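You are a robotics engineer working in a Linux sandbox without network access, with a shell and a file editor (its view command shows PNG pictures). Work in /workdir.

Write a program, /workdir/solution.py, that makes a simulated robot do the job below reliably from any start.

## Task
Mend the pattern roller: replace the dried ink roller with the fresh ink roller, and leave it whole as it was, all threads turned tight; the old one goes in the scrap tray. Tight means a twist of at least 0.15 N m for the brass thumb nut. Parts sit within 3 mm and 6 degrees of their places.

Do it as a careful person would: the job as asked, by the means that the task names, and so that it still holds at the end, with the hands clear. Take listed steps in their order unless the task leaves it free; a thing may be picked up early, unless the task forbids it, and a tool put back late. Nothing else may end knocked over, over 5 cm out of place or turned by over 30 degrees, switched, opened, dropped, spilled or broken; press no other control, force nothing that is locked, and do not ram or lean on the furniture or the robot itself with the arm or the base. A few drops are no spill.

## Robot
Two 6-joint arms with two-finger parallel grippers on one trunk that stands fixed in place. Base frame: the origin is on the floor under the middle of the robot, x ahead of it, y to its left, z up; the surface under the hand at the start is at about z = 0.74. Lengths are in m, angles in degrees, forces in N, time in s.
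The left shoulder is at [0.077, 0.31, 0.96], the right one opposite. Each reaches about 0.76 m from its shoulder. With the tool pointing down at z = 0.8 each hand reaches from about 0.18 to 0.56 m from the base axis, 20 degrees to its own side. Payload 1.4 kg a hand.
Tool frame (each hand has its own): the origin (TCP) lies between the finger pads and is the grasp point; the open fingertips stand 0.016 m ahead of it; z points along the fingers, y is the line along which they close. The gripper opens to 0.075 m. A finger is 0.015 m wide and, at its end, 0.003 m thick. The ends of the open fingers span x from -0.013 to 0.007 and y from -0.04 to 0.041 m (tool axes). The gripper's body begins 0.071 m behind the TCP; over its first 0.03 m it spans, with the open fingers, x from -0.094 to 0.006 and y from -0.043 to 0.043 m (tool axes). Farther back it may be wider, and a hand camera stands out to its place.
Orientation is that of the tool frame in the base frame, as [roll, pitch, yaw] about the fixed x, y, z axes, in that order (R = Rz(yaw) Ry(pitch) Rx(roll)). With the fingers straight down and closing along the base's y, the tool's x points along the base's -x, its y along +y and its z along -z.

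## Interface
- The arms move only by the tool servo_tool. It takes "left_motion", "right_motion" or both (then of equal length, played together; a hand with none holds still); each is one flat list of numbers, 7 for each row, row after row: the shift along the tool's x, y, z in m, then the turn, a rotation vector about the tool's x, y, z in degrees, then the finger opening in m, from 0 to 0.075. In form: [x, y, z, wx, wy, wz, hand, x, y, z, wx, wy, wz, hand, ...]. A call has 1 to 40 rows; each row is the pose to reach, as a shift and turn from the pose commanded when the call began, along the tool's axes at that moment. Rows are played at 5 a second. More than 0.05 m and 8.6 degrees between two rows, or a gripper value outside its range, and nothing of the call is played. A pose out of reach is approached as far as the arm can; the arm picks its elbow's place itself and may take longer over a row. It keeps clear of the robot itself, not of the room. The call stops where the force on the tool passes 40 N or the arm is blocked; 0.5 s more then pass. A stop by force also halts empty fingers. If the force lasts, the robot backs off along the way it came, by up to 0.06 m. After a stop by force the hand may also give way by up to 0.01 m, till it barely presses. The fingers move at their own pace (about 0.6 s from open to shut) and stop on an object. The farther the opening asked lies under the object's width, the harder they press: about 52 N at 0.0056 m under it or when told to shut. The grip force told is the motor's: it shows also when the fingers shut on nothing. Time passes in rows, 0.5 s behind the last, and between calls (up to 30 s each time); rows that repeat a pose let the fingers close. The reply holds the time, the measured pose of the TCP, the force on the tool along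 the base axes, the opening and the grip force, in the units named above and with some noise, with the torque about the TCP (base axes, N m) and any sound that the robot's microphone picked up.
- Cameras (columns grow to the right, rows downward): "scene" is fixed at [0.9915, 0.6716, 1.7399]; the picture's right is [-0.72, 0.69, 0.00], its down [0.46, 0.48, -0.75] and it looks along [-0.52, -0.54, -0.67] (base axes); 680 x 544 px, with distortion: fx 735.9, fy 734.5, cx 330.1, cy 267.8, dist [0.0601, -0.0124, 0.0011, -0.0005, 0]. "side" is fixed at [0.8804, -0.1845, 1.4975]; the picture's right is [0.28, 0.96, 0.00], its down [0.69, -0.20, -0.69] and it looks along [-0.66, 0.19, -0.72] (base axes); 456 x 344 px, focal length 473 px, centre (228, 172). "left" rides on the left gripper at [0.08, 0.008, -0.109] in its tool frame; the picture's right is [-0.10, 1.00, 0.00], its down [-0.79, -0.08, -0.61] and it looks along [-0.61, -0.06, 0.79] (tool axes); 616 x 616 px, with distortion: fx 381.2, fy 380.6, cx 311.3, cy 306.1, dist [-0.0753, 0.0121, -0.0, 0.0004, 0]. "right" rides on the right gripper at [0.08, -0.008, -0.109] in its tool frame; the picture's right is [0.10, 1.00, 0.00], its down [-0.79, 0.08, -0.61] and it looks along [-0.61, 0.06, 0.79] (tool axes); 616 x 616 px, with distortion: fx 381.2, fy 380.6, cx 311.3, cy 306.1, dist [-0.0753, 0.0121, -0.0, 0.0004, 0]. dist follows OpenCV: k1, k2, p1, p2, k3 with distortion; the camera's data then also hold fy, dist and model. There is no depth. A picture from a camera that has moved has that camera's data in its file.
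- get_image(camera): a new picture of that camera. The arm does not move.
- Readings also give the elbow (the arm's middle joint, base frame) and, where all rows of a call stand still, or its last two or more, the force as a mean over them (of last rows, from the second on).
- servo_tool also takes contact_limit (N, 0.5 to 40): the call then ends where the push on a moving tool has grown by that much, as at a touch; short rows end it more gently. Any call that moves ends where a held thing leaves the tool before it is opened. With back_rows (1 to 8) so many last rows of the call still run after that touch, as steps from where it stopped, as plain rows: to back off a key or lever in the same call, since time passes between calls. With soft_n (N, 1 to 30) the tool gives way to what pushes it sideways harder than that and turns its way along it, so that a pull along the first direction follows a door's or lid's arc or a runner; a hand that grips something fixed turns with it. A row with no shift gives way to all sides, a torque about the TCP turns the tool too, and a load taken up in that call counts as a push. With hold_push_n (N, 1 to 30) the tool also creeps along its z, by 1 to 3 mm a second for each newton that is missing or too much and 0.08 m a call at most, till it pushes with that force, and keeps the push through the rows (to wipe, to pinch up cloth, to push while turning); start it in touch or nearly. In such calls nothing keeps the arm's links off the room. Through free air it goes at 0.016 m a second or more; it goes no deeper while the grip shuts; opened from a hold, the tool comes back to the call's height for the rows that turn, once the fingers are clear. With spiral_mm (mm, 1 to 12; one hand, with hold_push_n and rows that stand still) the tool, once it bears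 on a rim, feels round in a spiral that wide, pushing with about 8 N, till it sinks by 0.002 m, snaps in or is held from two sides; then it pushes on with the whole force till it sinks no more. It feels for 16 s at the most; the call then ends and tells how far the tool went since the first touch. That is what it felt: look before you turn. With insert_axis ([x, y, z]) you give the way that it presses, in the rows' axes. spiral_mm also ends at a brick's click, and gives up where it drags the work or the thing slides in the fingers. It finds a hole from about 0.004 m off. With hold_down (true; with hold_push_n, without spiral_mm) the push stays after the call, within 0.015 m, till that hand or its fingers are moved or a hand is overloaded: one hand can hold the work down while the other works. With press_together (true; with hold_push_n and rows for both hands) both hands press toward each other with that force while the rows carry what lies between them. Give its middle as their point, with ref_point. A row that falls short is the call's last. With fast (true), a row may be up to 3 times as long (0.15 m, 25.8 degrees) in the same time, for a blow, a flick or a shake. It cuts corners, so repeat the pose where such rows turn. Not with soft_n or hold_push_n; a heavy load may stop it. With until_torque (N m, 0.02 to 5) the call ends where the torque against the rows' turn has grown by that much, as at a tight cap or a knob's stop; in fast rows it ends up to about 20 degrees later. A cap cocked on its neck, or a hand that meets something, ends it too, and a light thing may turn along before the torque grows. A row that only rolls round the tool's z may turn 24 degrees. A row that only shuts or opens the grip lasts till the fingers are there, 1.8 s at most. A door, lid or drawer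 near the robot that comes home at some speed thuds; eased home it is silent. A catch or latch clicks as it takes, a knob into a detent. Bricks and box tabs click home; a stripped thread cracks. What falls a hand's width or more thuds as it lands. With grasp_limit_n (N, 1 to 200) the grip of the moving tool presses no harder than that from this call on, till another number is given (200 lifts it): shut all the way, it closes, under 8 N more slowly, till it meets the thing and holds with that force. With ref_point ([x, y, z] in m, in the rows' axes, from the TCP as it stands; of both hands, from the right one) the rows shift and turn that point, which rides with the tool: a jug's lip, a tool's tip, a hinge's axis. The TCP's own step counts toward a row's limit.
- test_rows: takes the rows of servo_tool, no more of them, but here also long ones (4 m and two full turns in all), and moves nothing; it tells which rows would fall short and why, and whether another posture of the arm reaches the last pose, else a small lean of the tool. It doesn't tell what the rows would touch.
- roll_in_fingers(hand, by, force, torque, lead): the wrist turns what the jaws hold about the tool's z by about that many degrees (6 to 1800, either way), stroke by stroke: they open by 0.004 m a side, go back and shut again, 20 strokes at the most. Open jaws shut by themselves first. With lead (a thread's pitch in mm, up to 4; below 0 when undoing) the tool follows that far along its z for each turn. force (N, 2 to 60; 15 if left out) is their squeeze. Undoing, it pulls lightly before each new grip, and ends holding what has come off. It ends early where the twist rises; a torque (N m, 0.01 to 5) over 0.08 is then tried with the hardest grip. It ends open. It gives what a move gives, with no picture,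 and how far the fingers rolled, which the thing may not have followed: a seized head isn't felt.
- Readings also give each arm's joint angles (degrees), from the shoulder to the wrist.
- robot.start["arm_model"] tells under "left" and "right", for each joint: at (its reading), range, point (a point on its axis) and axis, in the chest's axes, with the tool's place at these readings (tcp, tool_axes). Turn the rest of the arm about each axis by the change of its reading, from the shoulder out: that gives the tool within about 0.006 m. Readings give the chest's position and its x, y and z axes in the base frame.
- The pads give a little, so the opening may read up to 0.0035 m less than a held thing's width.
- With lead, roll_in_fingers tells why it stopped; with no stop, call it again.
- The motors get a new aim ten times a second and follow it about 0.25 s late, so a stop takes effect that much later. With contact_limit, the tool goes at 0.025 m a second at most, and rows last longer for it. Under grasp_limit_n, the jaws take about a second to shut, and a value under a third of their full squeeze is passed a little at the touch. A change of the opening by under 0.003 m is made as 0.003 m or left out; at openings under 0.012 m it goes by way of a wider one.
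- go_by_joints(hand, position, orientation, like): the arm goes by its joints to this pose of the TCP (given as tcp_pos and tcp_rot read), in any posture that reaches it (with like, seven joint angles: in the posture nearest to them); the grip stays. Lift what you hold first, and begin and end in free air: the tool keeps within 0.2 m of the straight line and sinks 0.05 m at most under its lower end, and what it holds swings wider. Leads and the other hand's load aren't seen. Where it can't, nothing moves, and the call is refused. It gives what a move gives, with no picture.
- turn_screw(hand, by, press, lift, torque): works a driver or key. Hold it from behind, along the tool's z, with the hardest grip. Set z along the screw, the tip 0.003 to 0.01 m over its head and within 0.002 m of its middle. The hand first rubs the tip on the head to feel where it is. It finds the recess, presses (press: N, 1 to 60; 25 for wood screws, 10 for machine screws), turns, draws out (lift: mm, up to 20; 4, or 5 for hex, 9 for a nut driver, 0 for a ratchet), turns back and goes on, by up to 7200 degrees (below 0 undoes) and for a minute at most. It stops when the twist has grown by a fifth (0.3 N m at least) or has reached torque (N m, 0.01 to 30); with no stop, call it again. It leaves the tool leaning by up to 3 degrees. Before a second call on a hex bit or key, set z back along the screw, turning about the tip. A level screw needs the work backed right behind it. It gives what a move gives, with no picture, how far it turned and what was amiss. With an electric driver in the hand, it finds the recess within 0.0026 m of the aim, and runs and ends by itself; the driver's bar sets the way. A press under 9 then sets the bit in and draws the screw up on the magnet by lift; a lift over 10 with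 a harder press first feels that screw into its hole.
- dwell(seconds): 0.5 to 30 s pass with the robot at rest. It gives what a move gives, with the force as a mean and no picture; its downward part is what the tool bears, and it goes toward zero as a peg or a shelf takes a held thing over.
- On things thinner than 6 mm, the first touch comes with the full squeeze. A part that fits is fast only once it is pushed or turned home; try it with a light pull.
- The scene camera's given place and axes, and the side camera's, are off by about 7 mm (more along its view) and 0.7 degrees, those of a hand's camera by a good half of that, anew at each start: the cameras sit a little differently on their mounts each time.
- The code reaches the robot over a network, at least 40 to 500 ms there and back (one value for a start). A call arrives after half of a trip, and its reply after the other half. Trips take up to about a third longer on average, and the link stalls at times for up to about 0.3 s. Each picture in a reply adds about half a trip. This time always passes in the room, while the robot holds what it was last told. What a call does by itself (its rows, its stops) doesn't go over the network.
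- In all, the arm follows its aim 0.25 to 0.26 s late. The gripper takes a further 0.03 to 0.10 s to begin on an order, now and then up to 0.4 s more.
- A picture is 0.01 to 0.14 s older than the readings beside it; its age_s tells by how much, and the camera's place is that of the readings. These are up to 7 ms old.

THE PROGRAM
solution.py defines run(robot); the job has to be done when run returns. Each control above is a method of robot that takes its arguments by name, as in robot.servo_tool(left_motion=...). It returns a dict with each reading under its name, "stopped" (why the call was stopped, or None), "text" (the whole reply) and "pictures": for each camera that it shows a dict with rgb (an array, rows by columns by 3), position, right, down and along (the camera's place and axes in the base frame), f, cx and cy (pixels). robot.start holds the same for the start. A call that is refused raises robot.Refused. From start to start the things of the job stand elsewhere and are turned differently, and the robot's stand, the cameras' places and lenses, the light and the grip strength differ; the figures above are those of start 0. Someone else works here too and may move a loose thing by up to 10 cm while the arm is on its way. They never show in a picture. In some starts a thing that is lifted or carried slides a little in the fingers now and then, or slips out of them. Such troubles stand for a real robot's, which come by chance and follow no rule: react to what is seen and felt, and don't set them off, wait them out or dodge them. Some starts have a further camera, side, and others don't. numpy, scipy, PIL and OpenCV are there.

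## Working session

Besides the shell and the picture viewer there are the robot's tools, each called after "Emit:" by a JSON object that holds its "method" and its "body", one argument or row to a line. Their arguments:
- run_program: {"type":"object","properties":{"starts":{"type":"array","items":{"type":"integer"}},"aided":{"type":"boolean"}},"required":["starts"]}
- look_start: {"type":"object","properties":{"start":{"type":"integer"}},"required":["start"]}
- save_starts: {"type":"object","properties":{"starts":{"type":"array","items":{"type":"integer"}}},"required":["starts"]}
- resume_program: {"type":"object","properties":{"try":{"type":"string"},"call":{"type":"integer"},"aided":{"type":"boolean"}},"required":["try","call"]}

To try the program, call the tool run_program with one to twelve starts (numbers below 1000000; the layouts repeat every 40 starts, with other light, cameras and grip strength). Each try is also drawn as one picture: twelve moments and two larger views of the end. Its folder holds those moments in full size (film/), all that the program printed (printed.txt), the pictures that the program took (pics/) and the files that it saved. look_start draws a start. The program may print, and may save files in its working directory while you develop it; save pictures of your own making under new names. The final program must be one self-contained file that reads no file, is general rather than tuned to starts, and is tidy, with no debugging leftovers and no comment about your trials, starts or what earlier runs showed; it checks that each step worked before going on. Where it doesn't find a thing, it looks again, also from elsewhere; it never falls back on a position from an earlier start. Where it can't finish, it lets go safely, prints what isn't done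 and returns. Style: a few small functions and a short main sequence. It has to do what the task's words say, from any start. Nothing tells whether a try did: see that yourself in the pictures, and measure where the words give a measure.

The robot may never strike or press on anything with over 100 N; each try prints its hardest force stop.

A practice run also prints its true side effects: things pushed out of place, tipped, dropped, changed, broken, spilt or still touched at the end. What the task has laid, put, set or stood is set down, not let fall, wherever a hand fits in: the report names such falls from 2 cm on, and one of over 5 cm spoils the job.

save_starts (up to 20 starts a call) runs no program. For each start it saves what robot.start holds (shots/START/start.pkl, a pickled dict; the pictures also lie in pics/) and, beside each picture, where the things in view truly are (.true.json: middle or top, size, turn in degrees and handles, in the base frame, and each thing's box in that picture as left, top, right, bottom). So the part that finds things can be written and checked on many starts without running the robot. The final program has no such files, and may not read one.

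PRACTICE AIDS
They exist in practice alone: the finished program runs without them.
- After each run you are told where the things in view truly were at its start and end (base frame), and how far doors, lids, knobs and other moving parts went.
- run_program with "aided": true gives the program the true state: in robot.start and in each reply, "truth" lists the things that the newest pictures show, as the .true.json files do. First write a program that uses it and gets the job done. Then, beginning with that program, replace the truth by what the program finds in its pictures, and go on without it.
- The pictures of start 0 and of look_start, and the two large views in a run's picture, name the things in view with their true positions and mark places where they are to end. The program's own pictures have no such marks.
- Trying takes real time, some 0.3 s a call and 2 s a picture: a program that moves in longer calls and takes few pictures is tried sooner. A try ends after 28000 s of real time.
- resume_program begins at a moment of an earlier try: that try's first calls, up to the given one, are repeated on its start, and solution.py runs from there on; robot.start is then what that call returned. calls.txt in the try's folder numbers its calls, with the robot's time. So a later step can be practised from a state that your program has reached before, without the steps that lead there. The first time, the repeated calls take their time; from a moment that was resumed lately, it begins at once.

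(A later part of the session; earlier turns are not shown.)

Emit:
{"method": "run_program", "body": {
  "starts": [53,61,69,76,49,51,42,44],
  "aided": true
}}

```text
start 53: the program ran to its end; ended at 1151 s after 522 calls; force stops 4, the hardest at 40 N; side effects: none; picture: runs/018_start53/film.png
truly, at the start (base frame, m): stamp wheel middle [0.52, 0.145, 0.77], turned -90.0 degrees; fresh ink roller middle [0.464, 0.053, 0.762], turned 66.0 degrees; side plate middle [0.52, 0.099, 0.788], turned -90.0 degrees; brass thumb nut middle [0.52, 0.057, 0.796], turned -90.0 degrees; dried ink roller middle [0.52, 0.101, 0.77], turned -90.0 degrees; roller scrap top [0.445, -0.115, 0.753], turned -90.0 degrees; scrap tray middle [0.445, -0.115, 0.761], turned -90.0 degrees; pattern roller board middle [0.46, 0.05, 0.75], turned -90.0 degrees; roller frame middle [0.52, 0.053, 0.775], turned -90.0 degrees; word stamp middle [0.62, -0.18, 0.777], turned -90.0 degrees; word stamp middle [0.62, -0.28, 0.777], turned -90.0 degrees; chipboard tag middle [0.594, -0.42, 0.8], turned -90.0 degrees
truly, at the end (base frame, m): stamp wheel middle [0.522, 0.145, 0.775], turned -96.0 degrees; fresh ink roller middle [0.523, 0.102, 0.774], turned -41.0 degrees; side plate middle [0.526, 0.099, 0.791], turned -90.0 degrees; brass thumb nut middle [0.494, 0.039, 0.759], turned -10.0 degrees; dried ink roller middle [0.443, -0.113, 0.766], turned -44.0 degrees; roller scrap top [0.445, -0.115, 0.753], turned -90.0 degrees; chipboard tag middle [0.594, -0.42, 0.8], turned -90.0 degrees; scrap tray middle [0.445, -0.115, 0.761], turned -90.0 degrees; chipboard tag middle [0.616, -0.42, 0.8], turned -90.0 degrees; chipboard tag middle [0.638, -0.42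, 0.8], turned -90.0 degrees; word stamp middle [0.62, -0.28, 0.777], turned -90.0 degrees; tag rack middle [0.63, -0.42, 0.759], turned -90.0 degrees; chipboard tag middle [0.665, -0.42, 0.8], turned -90.0 degrees
truly, parts that move: tag punch lever turns from 0 (shut) to 26 (open) degrees: -0 at the start, -0 to -0 on the way, -0 at the end; eyelet press handle turns from 0 (shut) to 60 (open) degrees: -0 at the start, -0 to -0 on the way, -0 at the end
The thumb nut slipped out of the fingers.
The thumb nut slipped out of the fingers.
Not finished: the thumb nut could not be brought to its place.

start 61: the program ran to its end; ended at 860 s after 443 calls; force stops 0; side effects: none; picture: runs/018_start61/film.png
truly, at the start (base frame, m): stamp wheel middle [0.52, 0.095, 0.77], turned -90.0 degrees; fresh ink roller middle [0.446, -0.058, 0.762], turned -150.0 degrees; side plate middle [0.52, 0.049, 0.788], turned -90.0 degrees; brass thumb nut middle [0.52, 0.007, 0.796], turned -90.0 degrees; dried ink roller middle [0.52, 0.051, 0.77], turned -90.0 degrees; roller scrap top [0.445, -0.165, 0.753], turned -90.0 degrees; scrap tray middle [0.445, -0.165, 0.761], turned -90.0 degrees; pattern roller board middle [0.46, 0.0, 0.75], turned -90.0 degrees; roller frame middle [0.52, 0.003, 0.775], turned -90.0 degrees; word stamp middle [0.62, -0.23, 0.777], turned -90.0 degrees; word stamp middle [0.62, -0.33, 0.777], turned -90.0 degrees; craft mat middle [0.67, 0.02, 0.741], turned -90.0 degrees; ink pad middle [0.67, 0.28, 0.748], turned -90.0 degrees
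truly, at the end (base frame, m): stamp wheel middle [0.521, 0.094, 0.77], turned -92.0 degrees; fresh ink roller middle [0.521, 0.051, 0.77], turned -150.0 degrees; side plate middle [0.52, 0.049, 0.788], turned -90.0 degrees; brass thumb nut middle [0.58, 0.01, 0.748], turned -82.0 degrees; dried ink roller middle [0.446, -0.165, 0.766], turned -75.0 degrees; roller scrap top [0.445, -0.165, 0.753], turned -90.0 degrees; scrap tray middle [0.445, -0.165, 0.761], turned -90.0 degrees; chipboard tag middle [0.594, -0.47, 0.8], turned -90.0 degrees; chipboard tag middle [0.616, -0.47, 0.8], turned -90.0 degrees; word stamp middle [0.62, -0.33, 0.777], turned -90.0 degrees; chipboard tag middle [0.638, -0.47, 0.8], turned -90.0 degrees; tag rack middle [0.63, -0.47, 0.759], turned -90.0 degrees
truly, parts that move: tag punch lever turns from 0 (shut) to 26 (open) degrees: -0 at the start, -0 to -0 on the way, -0 at the end
Not finished: the thumb nut could not be brought to its place.

start 69: the program ran to its end; ended at 853 s after 405 calls; force stops 0; side effects: none; picture: runs/018_start69/film.png
truly, at the start (base frame, m): stamp wheel middle [0.42, 0.195, 0.77], turned -90.0 degrees; fresh ink roller middle [0.334, 0.189, 0.762], turned 63.0 degrees; side plate middle [0.42, 0.149, 0.788], turned -90.0 degrees; brass thumb nut middle [0.42, 0.107, 0.796], turned -90.0 degrees; dried ink roller middle [0.42, 0.151, 0.77], turned -90.0 degrees; roller scrap top [0.345, -0.065, 0.753], turned -90.0 degrees; scrap tray middle [0.345, -0.065, 0.761], turned -90.0 degrees; pattern roller board middle [0.36, 0.1, 0.75], turned -90.0 degrees; roller frame middle [0.42, 0.103, 0.775], turned -90.0 degrees; word stamp middle [0.52, -0.13, 0.777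], turned -90.0 degrees; ink pad middle [0.57, 0.38, 0.748], turned -90.0 degrees; craft mat middle [0.57, 0.12, 0.741], turned -90.0 degrees; word stamp middle [0.52, -0.23, 0.777], turned -90.0 degrees; card offcut middle [0.6, -0.065, 0.741], turned -168.0 degrees; ink pad middle [0.57, 0.52, 0.748], turned -90.0 degrees
truly, at the end (base frame, m): stamp wheel middle [0.42, 0.194, 0.77], turned -90.0 degrees; fresh ink roller middle [0.42, 0.15, 0.77], turned 62.0 degrees; side plate middle [0.42, 0.149, 0.788], turned -91.0 degrees; brass thumb nut middle [0.42, 0.106, 0.796], turned 65.0 degrees; dried ink roller middle [0.345, -0.069, 0.766], turned -89.0 degrees; roller scrap top [0.345, -0.065, 0.753], turned -90.0 degrees; chipboard tag middle [0.494, -0.37, 0.8], turned -90.0 degrees; chipboard tag middle [0.516, -0.37, 0.8], turned -90.0 degrees; chipboard tag middle [0.538, -0.37, 0.8], turned -90.0 degrees; tag rack middle [0.53, -0.37, 0.759], turned -90.0 degrees; chipboard tag middle [0.565, -0.37, 0.8], turned -90.0 degrees; pattern roller board middle [0.36, 0.1, 0.75], turned -90.0 degrees; ink pad middle [0.57, 0.38, 0.748], turned -90.0 degrees; roller frame middle [0.42, 0.102, 0.775], turned -91.0 degrees; word stamp middle [0.52, -0.23, 0.777], turned -90.0 degrees; card rack middle [0.55, -0.54, 0.759], turned -90.0 degrees
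The thumb nut bears a twist of 0.32 N m.
The pattern roller is mended and the dried roller lies in the scrap tray.

start 76: the program ran to its end; ended at 65 s after 31 calls; force stops 0; side effects: none; picture: runs/018_start76/film.png
truly, at the start (base frame, m): stamp wheel middle [0.52, 0.095, 0.77], turned -90.0 degrees; fresh ink roller middle [0.463, 0.031, 0.762], turned -141.0 degrees; side plate middle [0.52, 0.049, 0.788], turned -90.0 degrees; brass thumb nut middle [0.52, 0.007, 0.796], turned -90.0 degrees; dried ink roller middle [0.52, 0.051, 0.77], turned -90.0 degrees; roller scrap top [0.445, -0.165, 0.753], turned -90.0 degrees; scrap tray middle [0.445, -0.165, 0.761], turned -90.0 degrees; pattern roller board middle [0.46, 0.0, 0.75], turned -90.0 degrees; roller frame middle [0.52, 0.003, 0.775], turned -90.0 degrees; word stamp middle [0.62, -0.23, 0.777], turned -90.0 degrees; word stamp middle [0.62, -0.33, 0.777], turned -90.0 degrees; ink pad middle [0.67, 0.28, 0.748], turned -90.0 degrees; craft mat middle [0.67, 0.02, 0.741], turned -90.0 degrees
truly, at the end (base frame, m): stamp wheel middle [0.52, 0.095, 0.77], turned -90.0 degrees; fresh ink roller middle [0.463, 0.031, 0.762], turned -141.0 degrees; side plate middle [0.52, 0.049, 0.788], turned -90.0 degrees; brass thumb nut middle [0.52, 0.007, 0.796], turned -90.0 degrees; dried ink roller middle [0.52, 0.051, 0.77], turned -90.0 degrees; roller scrap top [0.445, -0.165, 0.753], turned -90.0 degrees; scrap tray middle [0.445, -0.165, 0.761], turned -90.0 degrees; chipboard tag middle [0.594, -0.47, 0.8], turned -90.0 degrees; chipboard tag middle [0.616, -0.47, 0.8], turned -90.0 degrees; glitter jar middle [0.47, 0.71, 0.768], turned -80.0 degrees; word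 stamp middle [0.62, -0.33, 0.777], turned -90.0 degrees; chipboard tag middle [0.638, -0.47, 0.8], turned -90.0 degrees; tag rack middle [0.63, -0.47, 0.759], turned -90.0 degrees
truly, parts that move: tag punch lever turns from 0 (shut) to 26 (open) degrees: -0 at the start, -0 to -0 on the way, -0 at the end
Not finished: the right hand's camera can't make out the pattern roller.

start 49: the program ran to its end; ended at 798 s after 404 calls; force stops 0; side effects: none; picture: runs/018_start49/film.png
truly, at the start (base frame, m): stamp wheel middle [0.37, 0.145, 0.77], turned -90.0 degrees; fresh ink roller middle [0.315, 0.143, 0.762], turned 91.0 degrees; side plate middle [0.37, 0.099, 0.788], turned -90.0 degrees; brass thumb nut middle [0.37, 0.057, 0.796], turned -90.0 degrees; dried ink roller middle [0.37, 0.101, 0.77], turned -90.0 degrees; roller scrap top [0.295, -0.115, 0.753], turned -90.0 degrees; scrap tray middle [0.295, -0.115, 0.761], turned -90.0 degrees; pattern roller board middle [0.31, 0.05, 0.75], turned -90.0 degrees; roller frame middle [0.37, 0.053, 0.775], turned -90.0 degrees; word stamp middle [0.47, -0.18, 0.777], turned -90.0 degrees; craft mat middle [0.52, 0.07, 0.741], turned -90.0 degrees; ink pad middle [0.52, 0.33, 0.748], turned -90.0 degrees; card offcut middle [0.55, -0.115, 0.741], turned -168.0 degrees; word stamp middle [0.47, -0.28, 0.777], turned -90.0 degrees; marker middle [0.575, -0.23, 0.747], turned -96.0 degrees; ink pad middle [0.52, 0.47, 0.748], turned -90.0 degrees
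truly, at the end (base frame, m): stamp wheel middle [0.371, 0.145, 0.77], turned -90.0 degrees; fresh ink roller middle [0.371, 0.101, 0.77], turned -10.0 degrees; side plate middle [0.37, 0.099, 0.788], turned -91.0 degrees; brass thumb nut middle [0.37, 0.057, 0.796], turned 56.0 degrees; dried ink roller middle [0.295, -0.114, 0.766], turned -90.0 degrees; roller scrap top [0.295, -0.115, 0.753], turned -90.0 degrees; chipboard tag middle [0.445, -0.42, 0.8], turned -90.0 degrees; chipboard tag middle [0.467, -0.42, 0.8], turned -90.0 degrees; chipboard tag middle [0.489, -0.42, 0.8], turned -90.0 degrees; tag rack middle [0.48, -0.42, 0.759], turned -90.0 degrees; chipboard tag middle [0.515, -0.42, 0.8], turned -90.0 degrees; word stamp middle [0.47, -0.28, 0.777], turned -90.0 degrees; ink pad middle [0.52, 0.33, 0.748], turned -90.0 degrees; ink pad middle [0.52, 0.47, 0.748], turned -90.0 degrees; card rack middle [0.5, -0.59, 0.759], turned -90.0 degrees; scrap tray middle [0.295, -0.115, 0.761], turned -90.0 degrees
truly, parts that move: tag punch lever turns from 0 (shut) to 26 (open) degrees: -0 at the start, -0 to -0 on the way, -0 at the end
The thumb nut bears a twist of 0.28 N m.
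The pattern roller is mended and the dried roller lies in the scrap tray.

start 51: the program ran to its end; ended at 807 s after 399 calls; force stops 0; side effects: none; picture: runs/018_start51/film.png
truly, at the start (base frame, m): stamp wheel middle [0.47, 0.145, 0.77], turned -90.0 degrees; fresh ink roller middle [0.361, 0.189, 0.762], turned 50.0 degrees; side plate middle [0.47, 0.099, 0.788], turned -90.0 degrees; brass thumb nut middle [0.47, 0.057, 0.796], turned -90.0 degrees; dried ink roller middle [0.47, 0.101, 0.77], turned -90.0 degrees; roller scrap top [0.395, -0.115, 0.753], turned -90.0 degrees; scrap tray middle [0.395, -0.115, 0.761], turned -90.0 degrees; pattern roller board middle [0.41, 0.05, 0.75], turned -90.0 degrees; roller frame middle [0.47, 0.053, 0.775], turned -90.0 degrees; word stamp middle [0.57, -0.18, 0.777], turned -90.0 degrees; ink pad middle [0.62, 0.33, 0.748], turned -90.0 degrees; craft mat middle [0.62, 0.07, 0.741], turned -90.0 degrees; word stamp middle [0.57, -0.28, 0.777], turned -90.0 degrees; card offcut middle [0.65, -0.115, 0.741], turned -168.0 degrees; chipboard tag middle [0.545, -0.42, 0.8], turned -90.0 degrees; ink pad middle [0.62, 0.47, 0.748], turned -90.0 degrees
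truly, at the end (base frame, m): stamp wheel middle [0.47, 0.145, 0.77], turned -90.0 degrees; fresh ink roller middle [0.47, 0.101, 0.77], turned 49.0 degrees; side plate middle [0.47, 0.099, 0.788], turned -91.0 degrees; brass thumb nut middle [0.47, 0.057, 0.796], turned 66.0 degrees; dried ink roller middle [0.394, -0.115, 0.766], turned -70.0 degrees; roller scrap top [0.395, -0.115, 0.753], turned -90.0 degrees; chipboard tag middle [0.545, -0.42, 0.8], turned -90.0 degrees; chipboard tag middle [0.567, -0.42, 0.8], turned -90.0 degrees; chipboard tag middle [0.589, -0.42, 0.8], turned -90.0 degrees; scrap tray middle [0.395, -0.115, 0.761], turned -90.0 degrees; tag rack middle [0.58, -0.42, 0.759], turned -90.0 degrees; word stamp middle [0.57, -0.28, 0.777], turned -90.0 degrees; chipboard tag middle [0.615, -0.42, 0.8], turned -90.0 degrees; ink pad middle [0.62, 0.33, 0.748], turned -90.0 degrees; ink pad middle [0.62, 0.47, 0.748], turned -90.0 degrees; pattern roller board middle [0.41, 0.05, 0.75], turned -90.0 degrees
truly, parts that move: tag punch lever turns from 0 (shut) to 26 (open) degrees: -0 at the start, -0 to -0 on the way, -0 at the end
The thumb nut bears a twist of 0.28 N m.
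The pattern roller is mended and the dried roller lies in the scrap tray.

start 42: the program ran to its end; ended at 757 s after 390 calls; force stops 0; side effects: none; picture: runs/018_start42/film.png
truly, at the start (base frame, m): stamp wheel middle [0.42, 0.145, 0.77], turned -90.0 degrees; fresh ink roller middle [0.427, 0.206, 0.762], turned -89.0 degrees; side plate middle [0.42, 0.099, 0.788], turned -90.0 degrees; brass thumb nut middle [0.42, 0.057, 0.796], turned -90.0 degrees; dried ink roller middle [0.42, 0.101, 0.77], turned -90.0 degrees; roller scrap top [0.345, -0.115, 0.753], turned -90.0 degrees; scrap tray middle [0.345, -0.115, 0.761], turned -90.0 degrees; pattern roller board middle [0.36, 0.05, 0.75], turned -90.0 degrees; roller frame middle [0.42, 0.053, 0.775], turned -90.0 degrees; ink pad middle [0.57, 0.33, 0.748], turned -90.0 degrees; word stamp middle [0.52, -0.18, 0.777], turned -90.0 degrees; craft mat middle [0.57, 0.07, 0.741], turned -90.0 degrees; word stamp middle [0.52, -0.28, 0.777], turned -90.0 degrees; card offcut middle [0.6, -0.115, 0.741], turned -168.0 degrees; ink pad middle [0.57, 0.47, 0.748], turned -90.0 degrees; marker middle [0.625, -0.23, 0.747], turned -96.0 degrees
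truly, at the end (base frame, m): stamp wheel middle [0.421, 0.145, 0.77], turned -90.0 degrees; fresh ink roller middle [0.421, 0.101, 0.77], turned -90.0 degrees; side plate middle [0.42, 0.099, 0.788], turned -90.0 degrees; brass thumb nut middle [0.42, 0.057, 0.796], turned 65.0 degrees; dried ink roller middle [0.346, -0.114, 0.766], turned -90.0 degrees; roller scrap top [0.345, -0.115, 0.753], turned -90.0 degrees; chipboard tag middle [0.494, -0.42, 0.8], turned -90.0 degrees; chipboard tag middle [0.516, -0.42, 0.8], turned -90.0 degrees; chipboard tag middle [0.538, -0.42, 0.8], turned -90.0 degrees; scrap tray middle [0.345, -0.115, 0.761], turned -90.0 degrees; tag rack middle [0.53, -0.42, 0.759], turned -90.0 degrees; word stamp middle [0.52, -0.28, 0.777], turned -90.0 degrees; ink pad middle [0.57, 0.47, 0.748], turned -90.0 degrees; ink pad middle [0.57, 0.33, 0.748], turned -90.0 degrees; word stamp middle [0.52, -0.18, 0.777], turned -90.0 degrees; note card middle [0.517, 0.62, 0.741], turned -90.0 degrees
truly, parts that move: tag punch lever turns from 0 (shut) to 26 (open) degrees: -0 at the start, -0 to -0 on the way, -0 at the end
The thumb nut bears a twist of 0.27 N m.
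The pattern roller is mended and the dried roller lies in the scrap tray.

start 44: the program ran to its end; ended at 923 s after 425 calls; force stops 0; side effects: none; picture: runs/018_start44/film.png
truly, at the start (base frame, m): stamp wheel middle [0.47, 0.045, 0.77], turned -90.0 degrees; fresh ink roller middle [0.335, 0.133, 0.762], turned -179.0 degrees; side plate middle [0.47, -0.001, 0.788], turned -90.0 degrees; brass thumb nut middle [0.47, -0.043, 0.796], turned -90.0 degrees; dried ink roller middle [0.47, 0.001, 0.77], turned -90.0 degrees; roller scrap top [0.395, -0.215, 0.753], turned -90.0 degrees; pattern roller board middle [0.41, -0.05, 0.75], turned -90.0 degrees; scrap tray middle [0.395, -0.215, 0.761], turned -90.0 degrees; roller frame middle [0.47, -0.047, 0.775], turned -90.0 degrees; ink pad middle [0.62, 0.23, 0.748], turned -90.0 degrees; craft mat middle [0.62, -0.03, 0.741], turned -90.0 degrees; word stamp middle [0.57, -0.28, 0.777], turned -90.0 degrees
truly, at the end (base frame, m): stamp wheel middle [0.471, 0.044, 0.77], turned -91.0 degrees; fresh ink roller middle [0.47, 0.0, 0.77], turned 179.0 degrees; side plate middle [0.47, -0.001, 0.788], turned -91.0 degrees; brass thumb nut middle [0.47, -0.044, 0.796], turned 71.0 degrees; dried ink roller middle [0.396, -0.216, 0.766], turned -80.0 degrees; roller scrap top [0.395, -0.215, 0.753], turned -90.0 degrees; scrap tray middle [0.395, -0.215, 0.761], turned -90.0 degrees; chipboard tag middle [0.544, -0.52, 0.8], turned -90.0 degrees; glitter jar middle [0.42, 0.66, 0.768], turned -80.0 degrees; chipboard tag middle [0.566, -0.52, 0.8], turned -90.0 degrees; word stamp middle [0.57, -0.38, 0.777], turned -90.0 degrees; word stamp middle [0.57, -0.28, 0.777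], turned -90.0 degrees; glue bottle middle [0.5, 0.65, 0.8], turned -110.0 degrees; chipboard tag middle [0.588, -0.52, 0.8], turned -90.0 degrees; note card middle [0.567, 0.52, 0.741], turned -90.0 degrees; tag rack middle [0.58, -0.52, 0.759], turned -90.0 degrees
truly, parts that move: tag punch lever turns from 0 (shut) to 26 (open) degrees: -0 at the start, -0 to -0 on the way, -0 at the end
The thumb nut bears a twist of 0.30 N m.
The pattern roller is mended and the dried roller lies in the scrap tray.
```

```bash
cd /workdir && python3 dev/sum.py 018 | cut -c1-200 | head -150; wc -l dev/p_*.py
```

```text
== 018_start42 390 756s real time 1351.63 | The thumb nut bears a twist of 0.27 N m. The pattern roller is mended and the dried roller lies in the scrap tray.
  spot:fresh spot:tray 15strokes 
  112 nut l[-10. 15. 3.6 0. 15. 0. ] lift5/0.1 
  139 plate l[-90. 15. 5.5 -2. 15. 0. ] lift5/-0.1 
  165 old l[-90. 15. 5. 0. 15. 0.] lift5/-0.1 high 
  195 fresh l[-90. 15. 5. 0. 15. 0.] al4>z-0.18 
  223 plate l[-90. 15. 1.8 -2. 15. 0. ] al1>z-0.17 
  245 nut l[-10. 15. 3.6 0. 15. 0. ] al1>z-0.18 13strokes tight 0.02 0.27 -0.00 spot:tray
== 018_start44 425 922s real time 1561.37 | The thumb nut bears a twist of 0.30 N m. The pattern roller is mended and the dried roller lies in the scrap tray.
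  spot:fresh spot:tray 15strokes 
  112 nut r[-10. 15. 3.6 0. 15. 0. ] lift5/0.1 
  139 plate l[-90. 15. 5.5 -2. 15. 0. ] lift5/0.2 
  169 old r[90. 15. 5. 0. 15. 0.] lift4/0.0 
  202 fresh l[-90. 15. 5. 0. 15. 0.] al2>z-0.13 
  226 plate r[90. 15. 5.5 -2. 15. 0. ] al5>z-0.13 
  258 nut r[-10. 15. 3.6 0. 15. 0. ] al3>z0.07 13strokes tight 0.01 0.30 0.00 spot:tray
== 018_start49 404 797s real time 1431.94 | The thumb nut bears a twist of 0.28 N m. The pattern roller is mended and the dried roller lies in the scrap tray.
  spot:fresh spot:tray 15strokes 
  111 nut l[-10. 15. 3.6 0. 15. 0. ] lift5/0.1 
  138 plate l[-90. 15. 5.5 -2. 15. 0. ] lift5/0.1 
  164 old l[-90. 15. 5. 0. 15. 0.] lift6/-0.1 
  193 fresh l[10. 15. 5. 0. 15. 0.] al5>z28.12 al2>z-0.01 
  229 plate l[-90. 15. 5.5 -2. 15. 0. ] al4>z0.16 
  257 nut l[-10. 15. 3.6 0. 15. 0. ] al5>z0.34 13strokes tight 0.02 0.28 0.00 spot:tray
== 018_start51 399 806s real time 1414.59 | The thumb nut bears a twist of 0.28 N m. The pattern roller is mended and the dried roller lies in the scrap tray.
  spot:fresh spot:tray 15strokes 
  110 nut l[-10. 15. 3.6 0. 15. 0. ] lift4/0.2 
  136 plate l[-90. 15. 5.5 -2. 15. 0. ] lift4/0.2 
  161 old l[-90. 15. 5. 0. 15. 0.] lift8/0.1 high 
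  193 fresh l[-90. 15. 5. 0. 15. 0.] al4>z28.21 al1>z-0.31 
  228 plate l[-90. 15. 1.8 -2. 15. 0. ] al3>z0.05 
  254 nut l[-10. 15. 3.6 0. 15. 0. ] al4>z0. 13strokes tight 0.02 0.28 0.00 spot:tray
== 018_start53 522 1151s real time 1677.21 | The thumb nut slipped out of the fingers. The thumb nut slipped out of the fingers. Not finished: the thumb nut could not be brought to its place.
  spot:fresh spot:tray 14strokes 
  110 nut l[-10. 15. 3.6 0. 15. 0. ] lift4/0.1 SHORT@130['stopped in row 4 (left hand): the held thing left the tool; the commanded pose is now th SLIP nut T(-47,-106,5 -78/0)@130 spot:nut 
  136 plate l[-90. 15. 5.5 -2. 15. 0. ] lift5/0.0 
  161 old l[-90. 22. 5. 0. 22. 0.] lift6/0.1 spot:tray high 
  195 fresh l[10. 15. 5. 0. 15. 0.] BLIND@203 BLIND@206 al6>z0.17 
  227 plate l[-90. 15. 5.5 -2. 15. 0. ] slid(0.2 -1.2 0.2)@241 al2>z0.31 
  251 nut r[ 1. 22. 7. 0. -28. 27.99] 
  261 nut l[18.02 15. 7. 0. 15. 90. ] spot:nut 
  269 nut r[ 24.13 29. 7. 0. -28. 20.93] 
  276 nut l[-141.46 15. 7. 0. -28. 20.28] 
  281 nut l[-145.39 22. 7. 0. -28. 29.66] SHORT@286['stopped in row 4 (left hand): the force on the tool passed its limit at 40 N (the readin SHORT@287['stopped in row 4 (left hand): the force on the 
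  288 nut r[ 23.84 36. 7. 0. -28. 24.42] SHORT@289['stopped in row 2 (left hand): the force on the tool passed its limit at 40 N (the readin BLIND@293 spot:nut 
  297 nut r[10. 15. 3.6 0. 15. 0. ] BLIND@300 
  301 nut l[17.5 36. 7. 0. 36. 13.7] spot:nut 
  311 nut l[-50. 15. 3.6 0. 15. 0. ] BLIND@316 BLIND@318 BLIND@324 al4>z0.43 
  341 nut r[-30. 15. 3.6 0. 15. 0. ] EMPTY BLIND@360 BLIND@362 SHORT@365['stopped in row 2 (left hand): the held thing left the tool; the commanded pose is now th BLIND@368 BLIND@370 spot:nut spot:tra
  371 nut l[50. 15. 3.6 0. 15. 0. ] BLIND@375 BLIND@382 slid(-2.5 4.2 -2.9)@383 BLIND@385 BLIND@389 lift7/2.1 BLIND@393 BLIND@395 BLIND@397 BLIND@399 al2>z-5.15 BLIND@402 BLIND@404 spot:nut spot:tray 
  405 nut l[-146.57 15. 7. 0. 7.54 0. ] SHORT@406['row 19 (row 19: joint 4 at its end (1 is at the shoulder); short by 0.002 m and 4.0 degr SHORT@407['stopped in row 2 (left hand): the force on the to
  418 nut r[ 53.56 29. 7. 0. -28. 22.3 ] BLIND@421 BLIND@425 BLIND@429 BLIND@432 spot:nut spot:tray 
  433 nut r[ 55.34 15. 7. 0. -28. 33.35] BLIND@440 BLIND@444 spot:nut spot:tray 
  445 nut l[-64.41 29. 7. 0. 36. 0.17] BLIND@447 BLIND@449 BLIND@453 spot:nut spot:tray 
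  460 nut l[-10. 22. 3.6 0. 22. 0. ] BLIND@462 BLIND@472 spot:nut spot:tray 
  473 nut l[10. 15. 3.6 0. 15. 0. ] BLIND@476 BLIND@478 BLIND@480 BLIND@486 SHORT@487['stopped in row 7 (left hand): the held thing left the tool; the commanded pose is now th SLIP nut T(-26,-62,10 -1
  496 nut l[30. 36. 3.6 0. 36. 0. ] BLIND@499 spot:tray spot:nut spot:tray spot:nut spot:tray spot:nut spot:tray 
  510 nut l[10. 29. 3.6 0. 29. 0. ] BLIND@513 spot:tray spot:nut spot:tray spot:nut
== 018_start61 443 860s real time 1264.80 | Not finished: the thumb nut could not be brought to its place.
  spot:fresh spot:nut spot:tray 19strokes 
  142 plate l[-90. 22. 5.5 -2. 22. 0. ] lift5/0.2 
  168 old l[-90. 36. 5. 0. 36. 0.] lift4/0.0 slid(1.1 -0.8 -2.0)@193 high 
  200 fresh l[-90. 22. 5. 0. 22. 0.] al4>z28.13 al1>z28.17 al1>z29.23 al1>z28.18 al1>z28.15 al1>z37.66 al1>z28.13 al2>z-0.1 
  266 plate l[-90. 22. 5.5 -2. 22. 0. ] al2>z16.75 al2>z12.57 al1>z5.38 al1>z1.75 
  309 nut l[-10. 29. 3.6 0. 29. 0. ] spot:nut 
  318 nut l[-10. 36. 3.6 0. 36. 0. ] spot:nut 
  325 nut r[-10. 36. 3.6 0. 36. 0. ] spot:nut 
  334 nut l[-10. 36. 3.6 0. 36. 0. ] spot:nut 
  341 nut l[-10. 29. 3.6 0. 29. 0. ] spot:nut 
  350 nut r[10. 29. 3.6 0. 29. 0. ] SHORT@352['row 23 (row 23: the arm is stretched; short by 0.005 m and 0.0 degrees)'] [ 0.1  0.2 -1. spot:nut 
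  361 nut r[-10. 36. 3.6 0. 36. 0. ] spot:nut 
  370 nut l[-10. 36. 3.6 0. 36. 0. ] spot:nut 
  377 nut l[-10. 29. 3.6 0. 29. 0. ] spot:nut 
  386 nut l[-10. 36. 3.6 0. 36. 0. ] spot:nut 
  395 nut l[-10. 29. 3.6 0. 29. 0. ] spot:nut 
  404 nut r[-10. 36. 3.6 0. 36. 0. ] spot:nut 
  413 nut r[10. 29. 3.6 0. 29. 0. ] spot:nut 
  424 nut r[10. 29. 3.6 0. 29. 0. ] spot:nut 
  435 nut l[-10. 36. 3.6 0. 36. 0. ] spot:nut
== 018_start69 405 853s real time 1485.22 | The thumb nut bears a twist of 0.32 N m. The pattern roller is mended and the dried roller lies in the scrap tray.
  spot:fresh 15strokes 
  111 nut l[-10. 15. 3.6 0. 15. 0. ] lift6/0.1 spot:tray 
  139 plate l[-90. 15. 1.8 -2. 15. 0. ] lift4/-0.1 
  166 old l[-90. 15. 5. 0. 15. 0.] lift6/-0.1 
  195 fresh l[-90. 15. 5. 0. 15. 0.] al3>z-0.08 
  220 plate l[-90. 15. 5.5 -2. 15. 0. ] al5>z-0.16 
  250 nut l[-10. 15. 3.6 0. 15. 0. ] al2>z-0.6 13strokes tight 0.02 0.32 -0.00 spot:tray
== 018_start76  31  64s real time 80.78 | Not finished: the right hand's camera can't make out the pattern roller.
  spot:fresh
  164 dev/p_bench.py
   80 dev/p_geom.py
  210 dev/p_hand.py
  456 dev/p_job.py
  104 dev/p_model.py
  135 dev/p_plan.py
  211 dev/p_track.py
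 1360 total
```

```bash
cd /workdir && cat dev/p_job.py
```

```text
# ---------------------------------------------------------------- moving about and looking

LOOKOUTS = np.array([[-6, 0, 0], [-6, -16, 0], [-6, 16, 0], [-18, -10, 0], [-18, 10, 0], [6, -10, 0], [6, 10, 0],
                     [-8, -32, 0], [-8, 28, 0]]) / 100


def travel(bench, hand, goal):
    """Takes the hand, and what it holds, to a pose; the other hand makes room."""
    for other in bench.hands:
        if other is not hand and norm(gap(other.home, other.place)[:3]) > 0.04:
            cross(bench, other, other.home)
    cross(bench, hand, goal)


def cross(bench, hand, goal):
    """Goes to a pose by the lowest way that clears all things on the bench."""
    relief, points = Relief(bench.places()), gripper(hand.opening, hand.grip)
    if hand.load:
        points = np.vstack([points, apply(hand.hold, SHAPES[hand.load][0].cloud)])
    heights = [apply(end, PINCH)[2] for end in (hand.place, goal)]
    start, end = raised(hand.place, -heights[0]), raised(goal, -heights[1])
    level = 7 * MM - min(relief.over(apply(between(start, end, share), points), 10) for share in np.linspace(0, 1, 40))
    level, speed = level + 15 * MM * (not hand.load), 0.1 if hand.load else 0.2
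    if heights[0] < level:
        hand.go(raised(start, level), speed=speed, rest=0)
    if heights[1] < level:
        hand.go(raised(end, level), speed=speed, rest=2)
    hand.go(goal, speed=speed if heights[1] >= level else 0.06, rest=4)


def meet(bench, hand):
    """Shows a hand the board and returns where its camera sees it."""
    for point in np.vstack([[-0.05, 0, 0], LOOKOUTS]):
        place = choose_view(bench, point, [hand])[1]
        if place is not None:
            travel(bench, hand, place)
            board = find_board(hand.view(), 0) if hand.calibrate() else None
            if board is not None:
                return board
    raise Trouble(f"the {hand.side} hand's camera can't make out the pattern roller")


def begin(bench):
    """Finds the board, and how far each hand truly is from where its motors read."""
    found = (find_board(Picture(bench.robot.start["pictures"][name]), bench.work[2, 3]) for name in bench.cameras)
    board = next((place for place in found if place is not None), None)
    if board is None:
        board = bench.work @ meet(bench, bench.hands[1])
    bench.work = standing([*board[:2, 3], bench.work[2, 3]], bearing(board[:3, 0]))
    for hand in bench.hands:
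        board = meet(bench, hand)
        hand.error, hand.checked = gap(inv(board) @ hand.place, hand.read), hand.read
        picture = bench.look(hand)
        for name in ("fresh", "tray"):
            if not bench.track(picture, name):
                bench.spot(picture, name)


def survey(bench):
    """Looks from afar whether the things that were loose from the start have been moved."""
    picture = bench.overlook("scene")
    for name in {"fresh", "tray"} - set(bench.mounted):
        before = bench.loose.get(name)
        if (bench.track(picture, name) or bench.spot(picture, name)) and before is not None:
            if norm(gap(bench.loose[name], before)[:3]) < 20 * MM:
                bench.loose[name] = before


def clues(bench, name, last):
    """Where to look for a thing: where it was, where the fixed cameras show it, and all round."""
    yield last
    for camera in bench.cameras:
        if bench.spot(bench.overlook(camera), name):
            yield bench.loose.pop(name)[:3, 3]
    yield from LOOKOUTS


def seek(bench, name):
    """Forgets where a thing was and looks for it from above."""
    last = bench.places().get(name, pose(LOOKOUTS[0]))[:3, 3]
    bench.loose.pop(name, None)
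    bench.mounted.pop(name, None)
    for point in clues(bench, name, last):
        hand, place = choose_view(bench, point * [1, 1, 0], [hand for hand in bench.hands if hand.load] or bench.hands)
        if hand:
            travel(bench, hand, place)
            picture = bench.look(hand)
            if name in SEATS and on_frame(last) and bench.seated(picture, name) or bench.spot(picture, name):
                return
    raise Trouble(f"the {TITLES[name]} is nowhere to be seen")


def confirm(bench, hand, name):
    """Looks where a thing has come to rest."""
    picture = bench.look(hand)
    if not (on_frame(bench.places()[name][:3, 3]) and bench.seated(picture, name) or bench.track(picture, name)):
        seek(bench, name)


# ---------------------------------------------------------------- taking and putting

TITLES = {"nut": "thumb nut", "plate": "side plate", "old": "dried roller", "fresh": "fresh roller", "tray": "scrap tray"}
SQUEEZE = {"nut": 25, "plate": 30, "old": 20, "fresh": 20}
ENTRY = {"nut": 58 * MM, "plate": 56 * MM, "old": 56.5 * MM, "fresh": 56.5 * MM}
PLACES = {**SEATS, "nut": raised(SEATS["nut"], THREAD)}


def approach(bench, name, plan):
    """Brings the open fingers round a thing in steps, looking at each; False if it isn't as planned."""
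    hand, relief = plan.hand, Relief(bench.places(name))
    hand.grip = width_of(name, 7 * MM)
    take = grasp(name, bench.places()[name], plan.way, relief)[0]
    travel(bench, hand, raised(take, 40 * MM))
    for height in (2 * HALF[name][2] + 8 * MM, 0, None):
        before, picture = bench.places()[name], bench.look(hand)
        if name in bench.loose and not bench.track(picture, name) and height is not None:
            seek(bench, name)
            return False
        after = bench.places()[name]
        take, depth = grasp(name, after, plan.way, relief)
        if norm(gap(after, before)[:3]) > 15 * MM or abs(tilt_of(after) - tilt_of(before)) > 10 or depth < 0:
            return False
        if height is not None and not hand.go(raised(take, height), speed=0.025, contact_limit=12):
            hand.rise(30 * MM)
            return False
    hand.settle(take, 1.3 * MM, 4)
    return True


def comes_free(bench, hand):
    """Lifts the load a little; False, and it is lowered again, if the frame comes up with it."""
    frame, start, point, heights = bench.frame, hand.aim, inv(bench.frame) @ hand.place @ hand.hold, []
    for _ in range(6):
        bench.look(hand, LIFT)
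        heights.append([(hand.place @ hand.hold)[2, 3], (bench.frame @ point)[2, 3]])
        rise, lift = np.subtract(heights[-1], heights[0])
        note('   lifted?',np.array([0,rise,lift])*1000,truth(bench,hand.load),truth(bench,'frame'))  #D
        if rise > 3.5 * MM:
            break
        hand.rise(4 * MM, speed=0.02, rest=2)
    bench.frame, free = frame, lift < max(rise / 2, 1.5 * MM)
    if not free:
        hand.steer(raised(start, -1 * MM), speed=0.01)
    return free


def pick(bench, name, plan):
    """Shuts the fingers on a thing and lifts it off its pins; False if that failed."""
    hand = plan.hand
    hand.set_grip(0, SQUEEZE[name])
    note('gripped',name,*ft(hand))  #D
    if not hand.holds(name):
        return False
    bench.track(bench.look(hand), name)
    place = bench.places()[name]
    hand.load, hand.hold = name, inv(hand.place) @ place
    note('hold',name,mmdeg(gap(place,pose(apply(hand.place,PINCH))))[:3])  #D
    bench.mounted.pop(name, None)
    bench.loose.pop(name, None)
    if on_frame(place[:3, 3]):
        if not comes_free(bench, hand):
            return False
        hand.rise(ENTRY[name] + 6 * MM - (hand.place @ hand.hold)[2, 3], speed=0.025, rest=0)
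    return True


def release(hand, name):
    """Opens the fingers and lifts them clear; what they held is taken to lie where it is."""
    if hand.load:
        hand.bench.loose[name], hand.load = upended(name, hand.place @ hand.hold), None
    hand.set_grip(width_of(name, 5 * MM))
    hand.rise(35 * MM, speed=0.05)


def carry(bench, plan, goal, height):
    """Brings the load over its goal and looks."""
    hand = plan.hand
    travel(bench, hand, raised(carrying(hand.load, hand.hold, plan.put, goal), height))
    return bench.look(hand)


def set_down(bench, name, plan):
    """Lowers the load onto its goal till it touches."""
    hand = plan.hand
    carry(bench, plan, plan.goal, 25 * MM)
    put = carrying(name, hand.hold, plan.put, plan.goal)
    hand.go(raised(put, 8 * MM), speed=0.03, rest=1, contact_limit=8)
    for push in (4, 6, 9):
        hand.go(raised(put, -6 * MM), speed=0.012, rest=2, contact_limit=push)
        note('down',show(hand.place@hand.hold),(hand.place - put)[2, 3]*1000,truth(bench,name))  #D
        if (hand.place - put)[2, 3] < 3 * MM:
            break
    return True


def tray_floor(bench):
    return pose(bench.loose["tray"][:3, 3] + UP * 5 * MM)


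def lay_in_tray(bench, name, plan):
    for _ in range(4):
        goal = tray_floor(bench)
        if not bench.track(carry(bench, plan, goal, 25 * MM), "tray"):
            seek(bench, "tray")
        elif norm(gap(tray_floor(bench), goal)[:3]) < 15 * MM:
            return set_down(bench, name, plan._replace(goal=tray_floor(bench)))
    return False


def true_seat(bench, picture, name):
    """A part's seat, moved to where the picture shows its post."""
    if name not in POSTS:
        return PLACES[name]
    post = Fit(picture, [([(POSTS[name], bench.frame)], bench.frame, spread(0.5, 0.5, 0, 0, 0, 0))], 0,
               placed(bench.places("frame")))
    note('post',post.match,post.seen,mmdeg(gap(post.motions[0]@bench.frame,bench.frame))[:2])  #D
    return inv(bench.frame) @ (post.motions[0] if post.match > 0.5 else HERE) @ bench.frame @ PLACES[name]


def slide_on(bench, name, plan):
    """Lines the load up with its pins by the hand's camera and lowers it onto them; False if it won't go."""
    hand, over = plan.hand, ENTRY[name] - PLACES[name][2, 3]
    seat = true_seat(bench, carry(bench, plan, bench.frame @ PLACES[name], over + 14 * MM), name)
    holes = np.array([[0, y * (name == "plate"), -HALF[name][2]] for y in (STUD * MM, WHEEL * MM)])

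    def miss():
        return gap(raised(carrying(name, hand.hold, plan.put, bench.frame @ seat), over + 3 * MM), hand.place)

    def offsets():
        return apply(hand.place @ hand.hold, holes) - apply(bench.frame @ seat, holes)

    aim = shifted(hand.aim, miss())
    for count in range(1, 21):
        hand.swoop(aim)
        bench.look(hand)
        note('  align',mmdeg(miss()),norm(offsets()[:, :2], axis=1)*1000,truth(bench,hand.load))  #D
        aim = shifted(aim, miss() * max(1 / count, 0.4))
        if norm(offsets()[:, :2], axis=1).max() < (0.6 + 0.05 * count) * MM:
            hand.rise(-offsets()[:, 2].max() - 6 * MM, speed=0.012, contact_limit=6)
            bench.look(hand)
            note('lowered',offsets()[0]*1000,offsets()[1]*1000,*ft(hand),truth(bench,name),truth(bench,'frame'))  #D
            if offsets()[:, 2].max() < 2 * MM:
                return True
            hand.rise(over + 3 * MM - offsets()[:, 2].min(), speed=0.02, rest=0)
    return False


def move(bench, name, plan, put):
    """Picks a thing, puts it and lets go; what won't go to its goal is put back."""
    origin = bench.places()[name]
    try:
        if pick(bench, name, plan):
            back = plan._replace(put=plan.hand.place, goal=origin)
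            if not put(bench, name, plan):
                set_down(bench, name, back)
    except Slip:
        note('SLIP',name,truth(bench,name))  #D
        print(f"The {TITLES[name]} slipped out of the fingers.")
    release(plan.hand, name)
    confirm(bench, plan.hand, name)


def deliver(bench, name, goals, put, done):
    """Takes a thing to one of its goals, by way of the board if need be, till it is seen to be there."""
    if name not in bench.places():
        seek(bench, name)
    tried = []
    for _ in range(15):
        if done():
            return
        if name == "nut" and name in bench.mounted and not unscrew(bench):
            continue
        survey(bench)
        upright = tilt_of(bench.places()[name]) < 6
        direct = choose(bench, name, goals(), tried) if upright or put is not slide_on else None
        plan = direct or choose(bench, name, resting_places(bench, name), tried)
        if plan is None:
            seek(bench, name)
            continue
        tried.append(plan)
        if approach(bench, name, plan):
            move(bench, name, plan, put if direct else set_down)
    if not done():
        raise Trouble(f"the {TITLES[name]} could not be brought to its place")


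def set_aside(bench, name):
    deliver(bench, name, lambda: resting_places(bench, name), set_down,
            lambda: name in bench.loose and not on_frame(bench.loose[name][:3, 3]))


def scrap(bench, name):
    def in_tray():
        if "tray" not in bench.loose:
            seek(bench, "tray")
        return (abs(apply(inv(bench.loose["tray"]), bench.places()[name][:3, 3])) < [30 * MM, 30 * MM, 14 * MM]).all()

    deliver(bench, name, lambda: [tray_floor(bench)], lay_in_tray, in_tray)


def mount(bench, name):
    deliver(bench, name, lambda: [bench.frame @ PLACES[name]], slide_on, lambda: name in bench.mounted)


# ---------------------------------------------------------------- the thumb nut

HARDEST = 200
TIGHT, AIMED = 0.15, 0.27


def nut_height(bench):
    """How far the nut stands above its seat, in mm and so in turns."""
    return (bench.places()["nut"] - SEATS["nut"])[2, 3] / MM


def round_nut(bench, yaw, lean, height=0.0):
    middle = bench.places()["nut"][:3, 3]
    place = tool(middle, yaw, lean)
    return raised(place, height + middle[2] - 2.8 * MM - apply(place, FINGER)[:, 2].min())


def swing(hand, lean, start, end, step=8, height=0.0, rest=0, **options):
    """Turns the hand about the nut."""
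    yaws = [*np.linspace(start, end, 2 + int(abs(end - start) // step))[1:], *[end] * rest]
    return hand.play([hand.command(round_nut(hand.bench, yaw, lean, height)) for yaw in yaws], **options)


def reach_nut(bench, hand, lean, yaw):
    hand.grip = width_of("nut", 9 * MM)
    travel(bench, hand, round_nut(bench, yaw, lean, 30 * MM))
    bench.look(hand)
    hand.go(round_nut(bench, yaw, lean, 10 * MM), speed=0.04)


def grip_nut(bench, hand, lean, yaw, squeeze):
    hand.go(round_nut(bench, yaw, lean), speed=0.025, rest=2)
    hand.settle(round_nut(bench, yaw, lean), 1.8 * MM, 2)
    hand.set_grip(0, squeeze)


def wind(bench, turns):
    """Turns the nut in strokes, up or, till it bears, down; True if it is then still on its stud."""
    hand, lean, yaws = choose_strokes(bench)
    start, end = yaws if turns > 0 else yaws[::-1]
    reach_nut(bench, hand, lean, start)
    for _ in range(int(np.ceil(turns * 360 / (end - start)))):
        bench.look(hand)
        grip_nut(bench, hand, lean, start, HARDEST if turns > 0 else 25)
        before = ft(hand)  #D
        free = hand.holds("nut") and swing(hand, lean, start, end, **({} if turns > 0 else {"until_torque": TIGHT}))
        height = nut_height(bench) + (yaw_of(hand.place) - start) / 360
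        note('stroke',yaw_of(hand.place),*before,'->',*ft(hand),height,truth(bench,'nut'))  #D
        bench.mounted["nut"] = raised(SEATS["nut"], np.clip(height * MM, 0, THREAD))
        done = not hand.holds("nut") or turns < 0 and not free and height < 1.5
        hand.set_grip(width_of("nut", 9 * MM))
        if done:
            break
        swing(hand, lean, yaw_of(hand.place), start, 20, 1.5 * MM, rest=3, fast=True)
    hand.rise(20 * MM, speed=0.05)
    confirm(bench, hand, "nut")
    return "nut" in bench.mounted


def unscrew(bench):
    """Winds the nut off its thread; True if it is then seen to ride high on the stud."""
    return wind(bench, THREAD / MM + 1 - nut_height(bench)) and nut_height(bench) > 3.5


def twists(hand, lean, start, end, height=0.0):
    """Turns clockwise in small steps and gives the torque after each."""
    for yaw in np.arange(start, end + 3, -3):
        swing(hand, lean, yaw, yaw - 3, height=height, rest=2)
        note('  twist',float(yaw),yaw_of(hand.place),*ft(hand))  #D
        yield hand.torque


def tighten(bench):
    """Turns the seated nut on with the hardest grip; returns the twist it bore, less the joints' friction."""
    hand, lean, (low, high) = choose_strokes(bench)
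    reach_nut(bench, hand, lean, high)
    friction, best = max(np.mean(list(twists(hand, lean, high, high - 21, 4 * MM))[1:]), 0), 0
    for _ in range(3):
        swing(hand, lean, yaw_of(hand.place), high, 20, 1.5 * MM, rest=3, fast=True)
        bench.look(hand)
        grip_nut(bench, hand, lean, high, HARDEST)
        readings = [0, 0]
        for torque in twists(hand, lean, high, max(low, high - 120)):
            readings.append(torque - friction)
            best = max(best, np.mean(readings[-3:]))
            if best > AIMED:
                break
        hand.set_grip(width_of("nut", 9 * MM))
        if best > AIMED:
            break
    hand.rise(30 * MM, speed=0.05)
    confirm(bench, hand, "nut")
    note('tight',friction,best,nut_height(bench))  #D
    return best


def fasten(bench):
    """Puts the nut on, winds it down and tightens it; it is put on anew if it doesn't take its thread."""
    for _ in range(5):
        mount(bench, "nut")
        if not wind(bench, -nut_height(bench) - 1.5):
            continue
        if nut_height(bench) > 4:
            set_aside(bench, "nut")
            continue
        twist_borne = tighten(bench)
        print(f"The thumb nut bears a twist of {twist_borne:.2f} N m.")
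        if twist_borne > 1.4 * TIGHT:
            return
    raise Trouble("the thumb nut is not tight")


# ---------------------------------------------------------------- the job

def inspect(bench):
    """A last look at the side plate and into the tray."""
    hand, place = choose_view(bench, np.array([0, -30 * MM, 0]), bench.hands)
    travel(bench, hand, place)
    if not bench.seated(bench.look(hand), "plate"):
        raise Trouble("the side plate does not sit in its place")
    seek(bench, "tray")
    if not bench.track(bench.look(min(bench.hands, key=lambda hand: norm(hand.place[:2, 3]))), "old"):
        seek(bench, "old")
    scrap(bench, "old")


def withdraw(bench):
    """Sets down whatever is still held and takes the hands away."""
    for hand in bench.hands:
        with suppress(Slip):
            if hand.load:
                hand.rise(TABLE - (hand.place @ hand.hold)[2, 3], speed=0.02, contact_limit=5)
        if hand.opening < 35 * MM:
            release(hand, hand.load or "plate")
        cross(bench, hand, hand.home)


def run(robot):
    bench = Bench(robot)
    try:
        begin(bench)
        set_aside(bench, "nut")
        set_aside(bench, "plate")
        scrap(bench, "old")
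        mount(bench, "fresh")
        mount(bench, "plate")
        fasten(bench)
        inspect(bench)
        print("The pattern roller is mended and the dried roller lies in the scrap tray.")
    except (Trouble, robot.Refused) as trouble:
        print(f"Not finished: {trouble}.")
    withdraw(bench)
```

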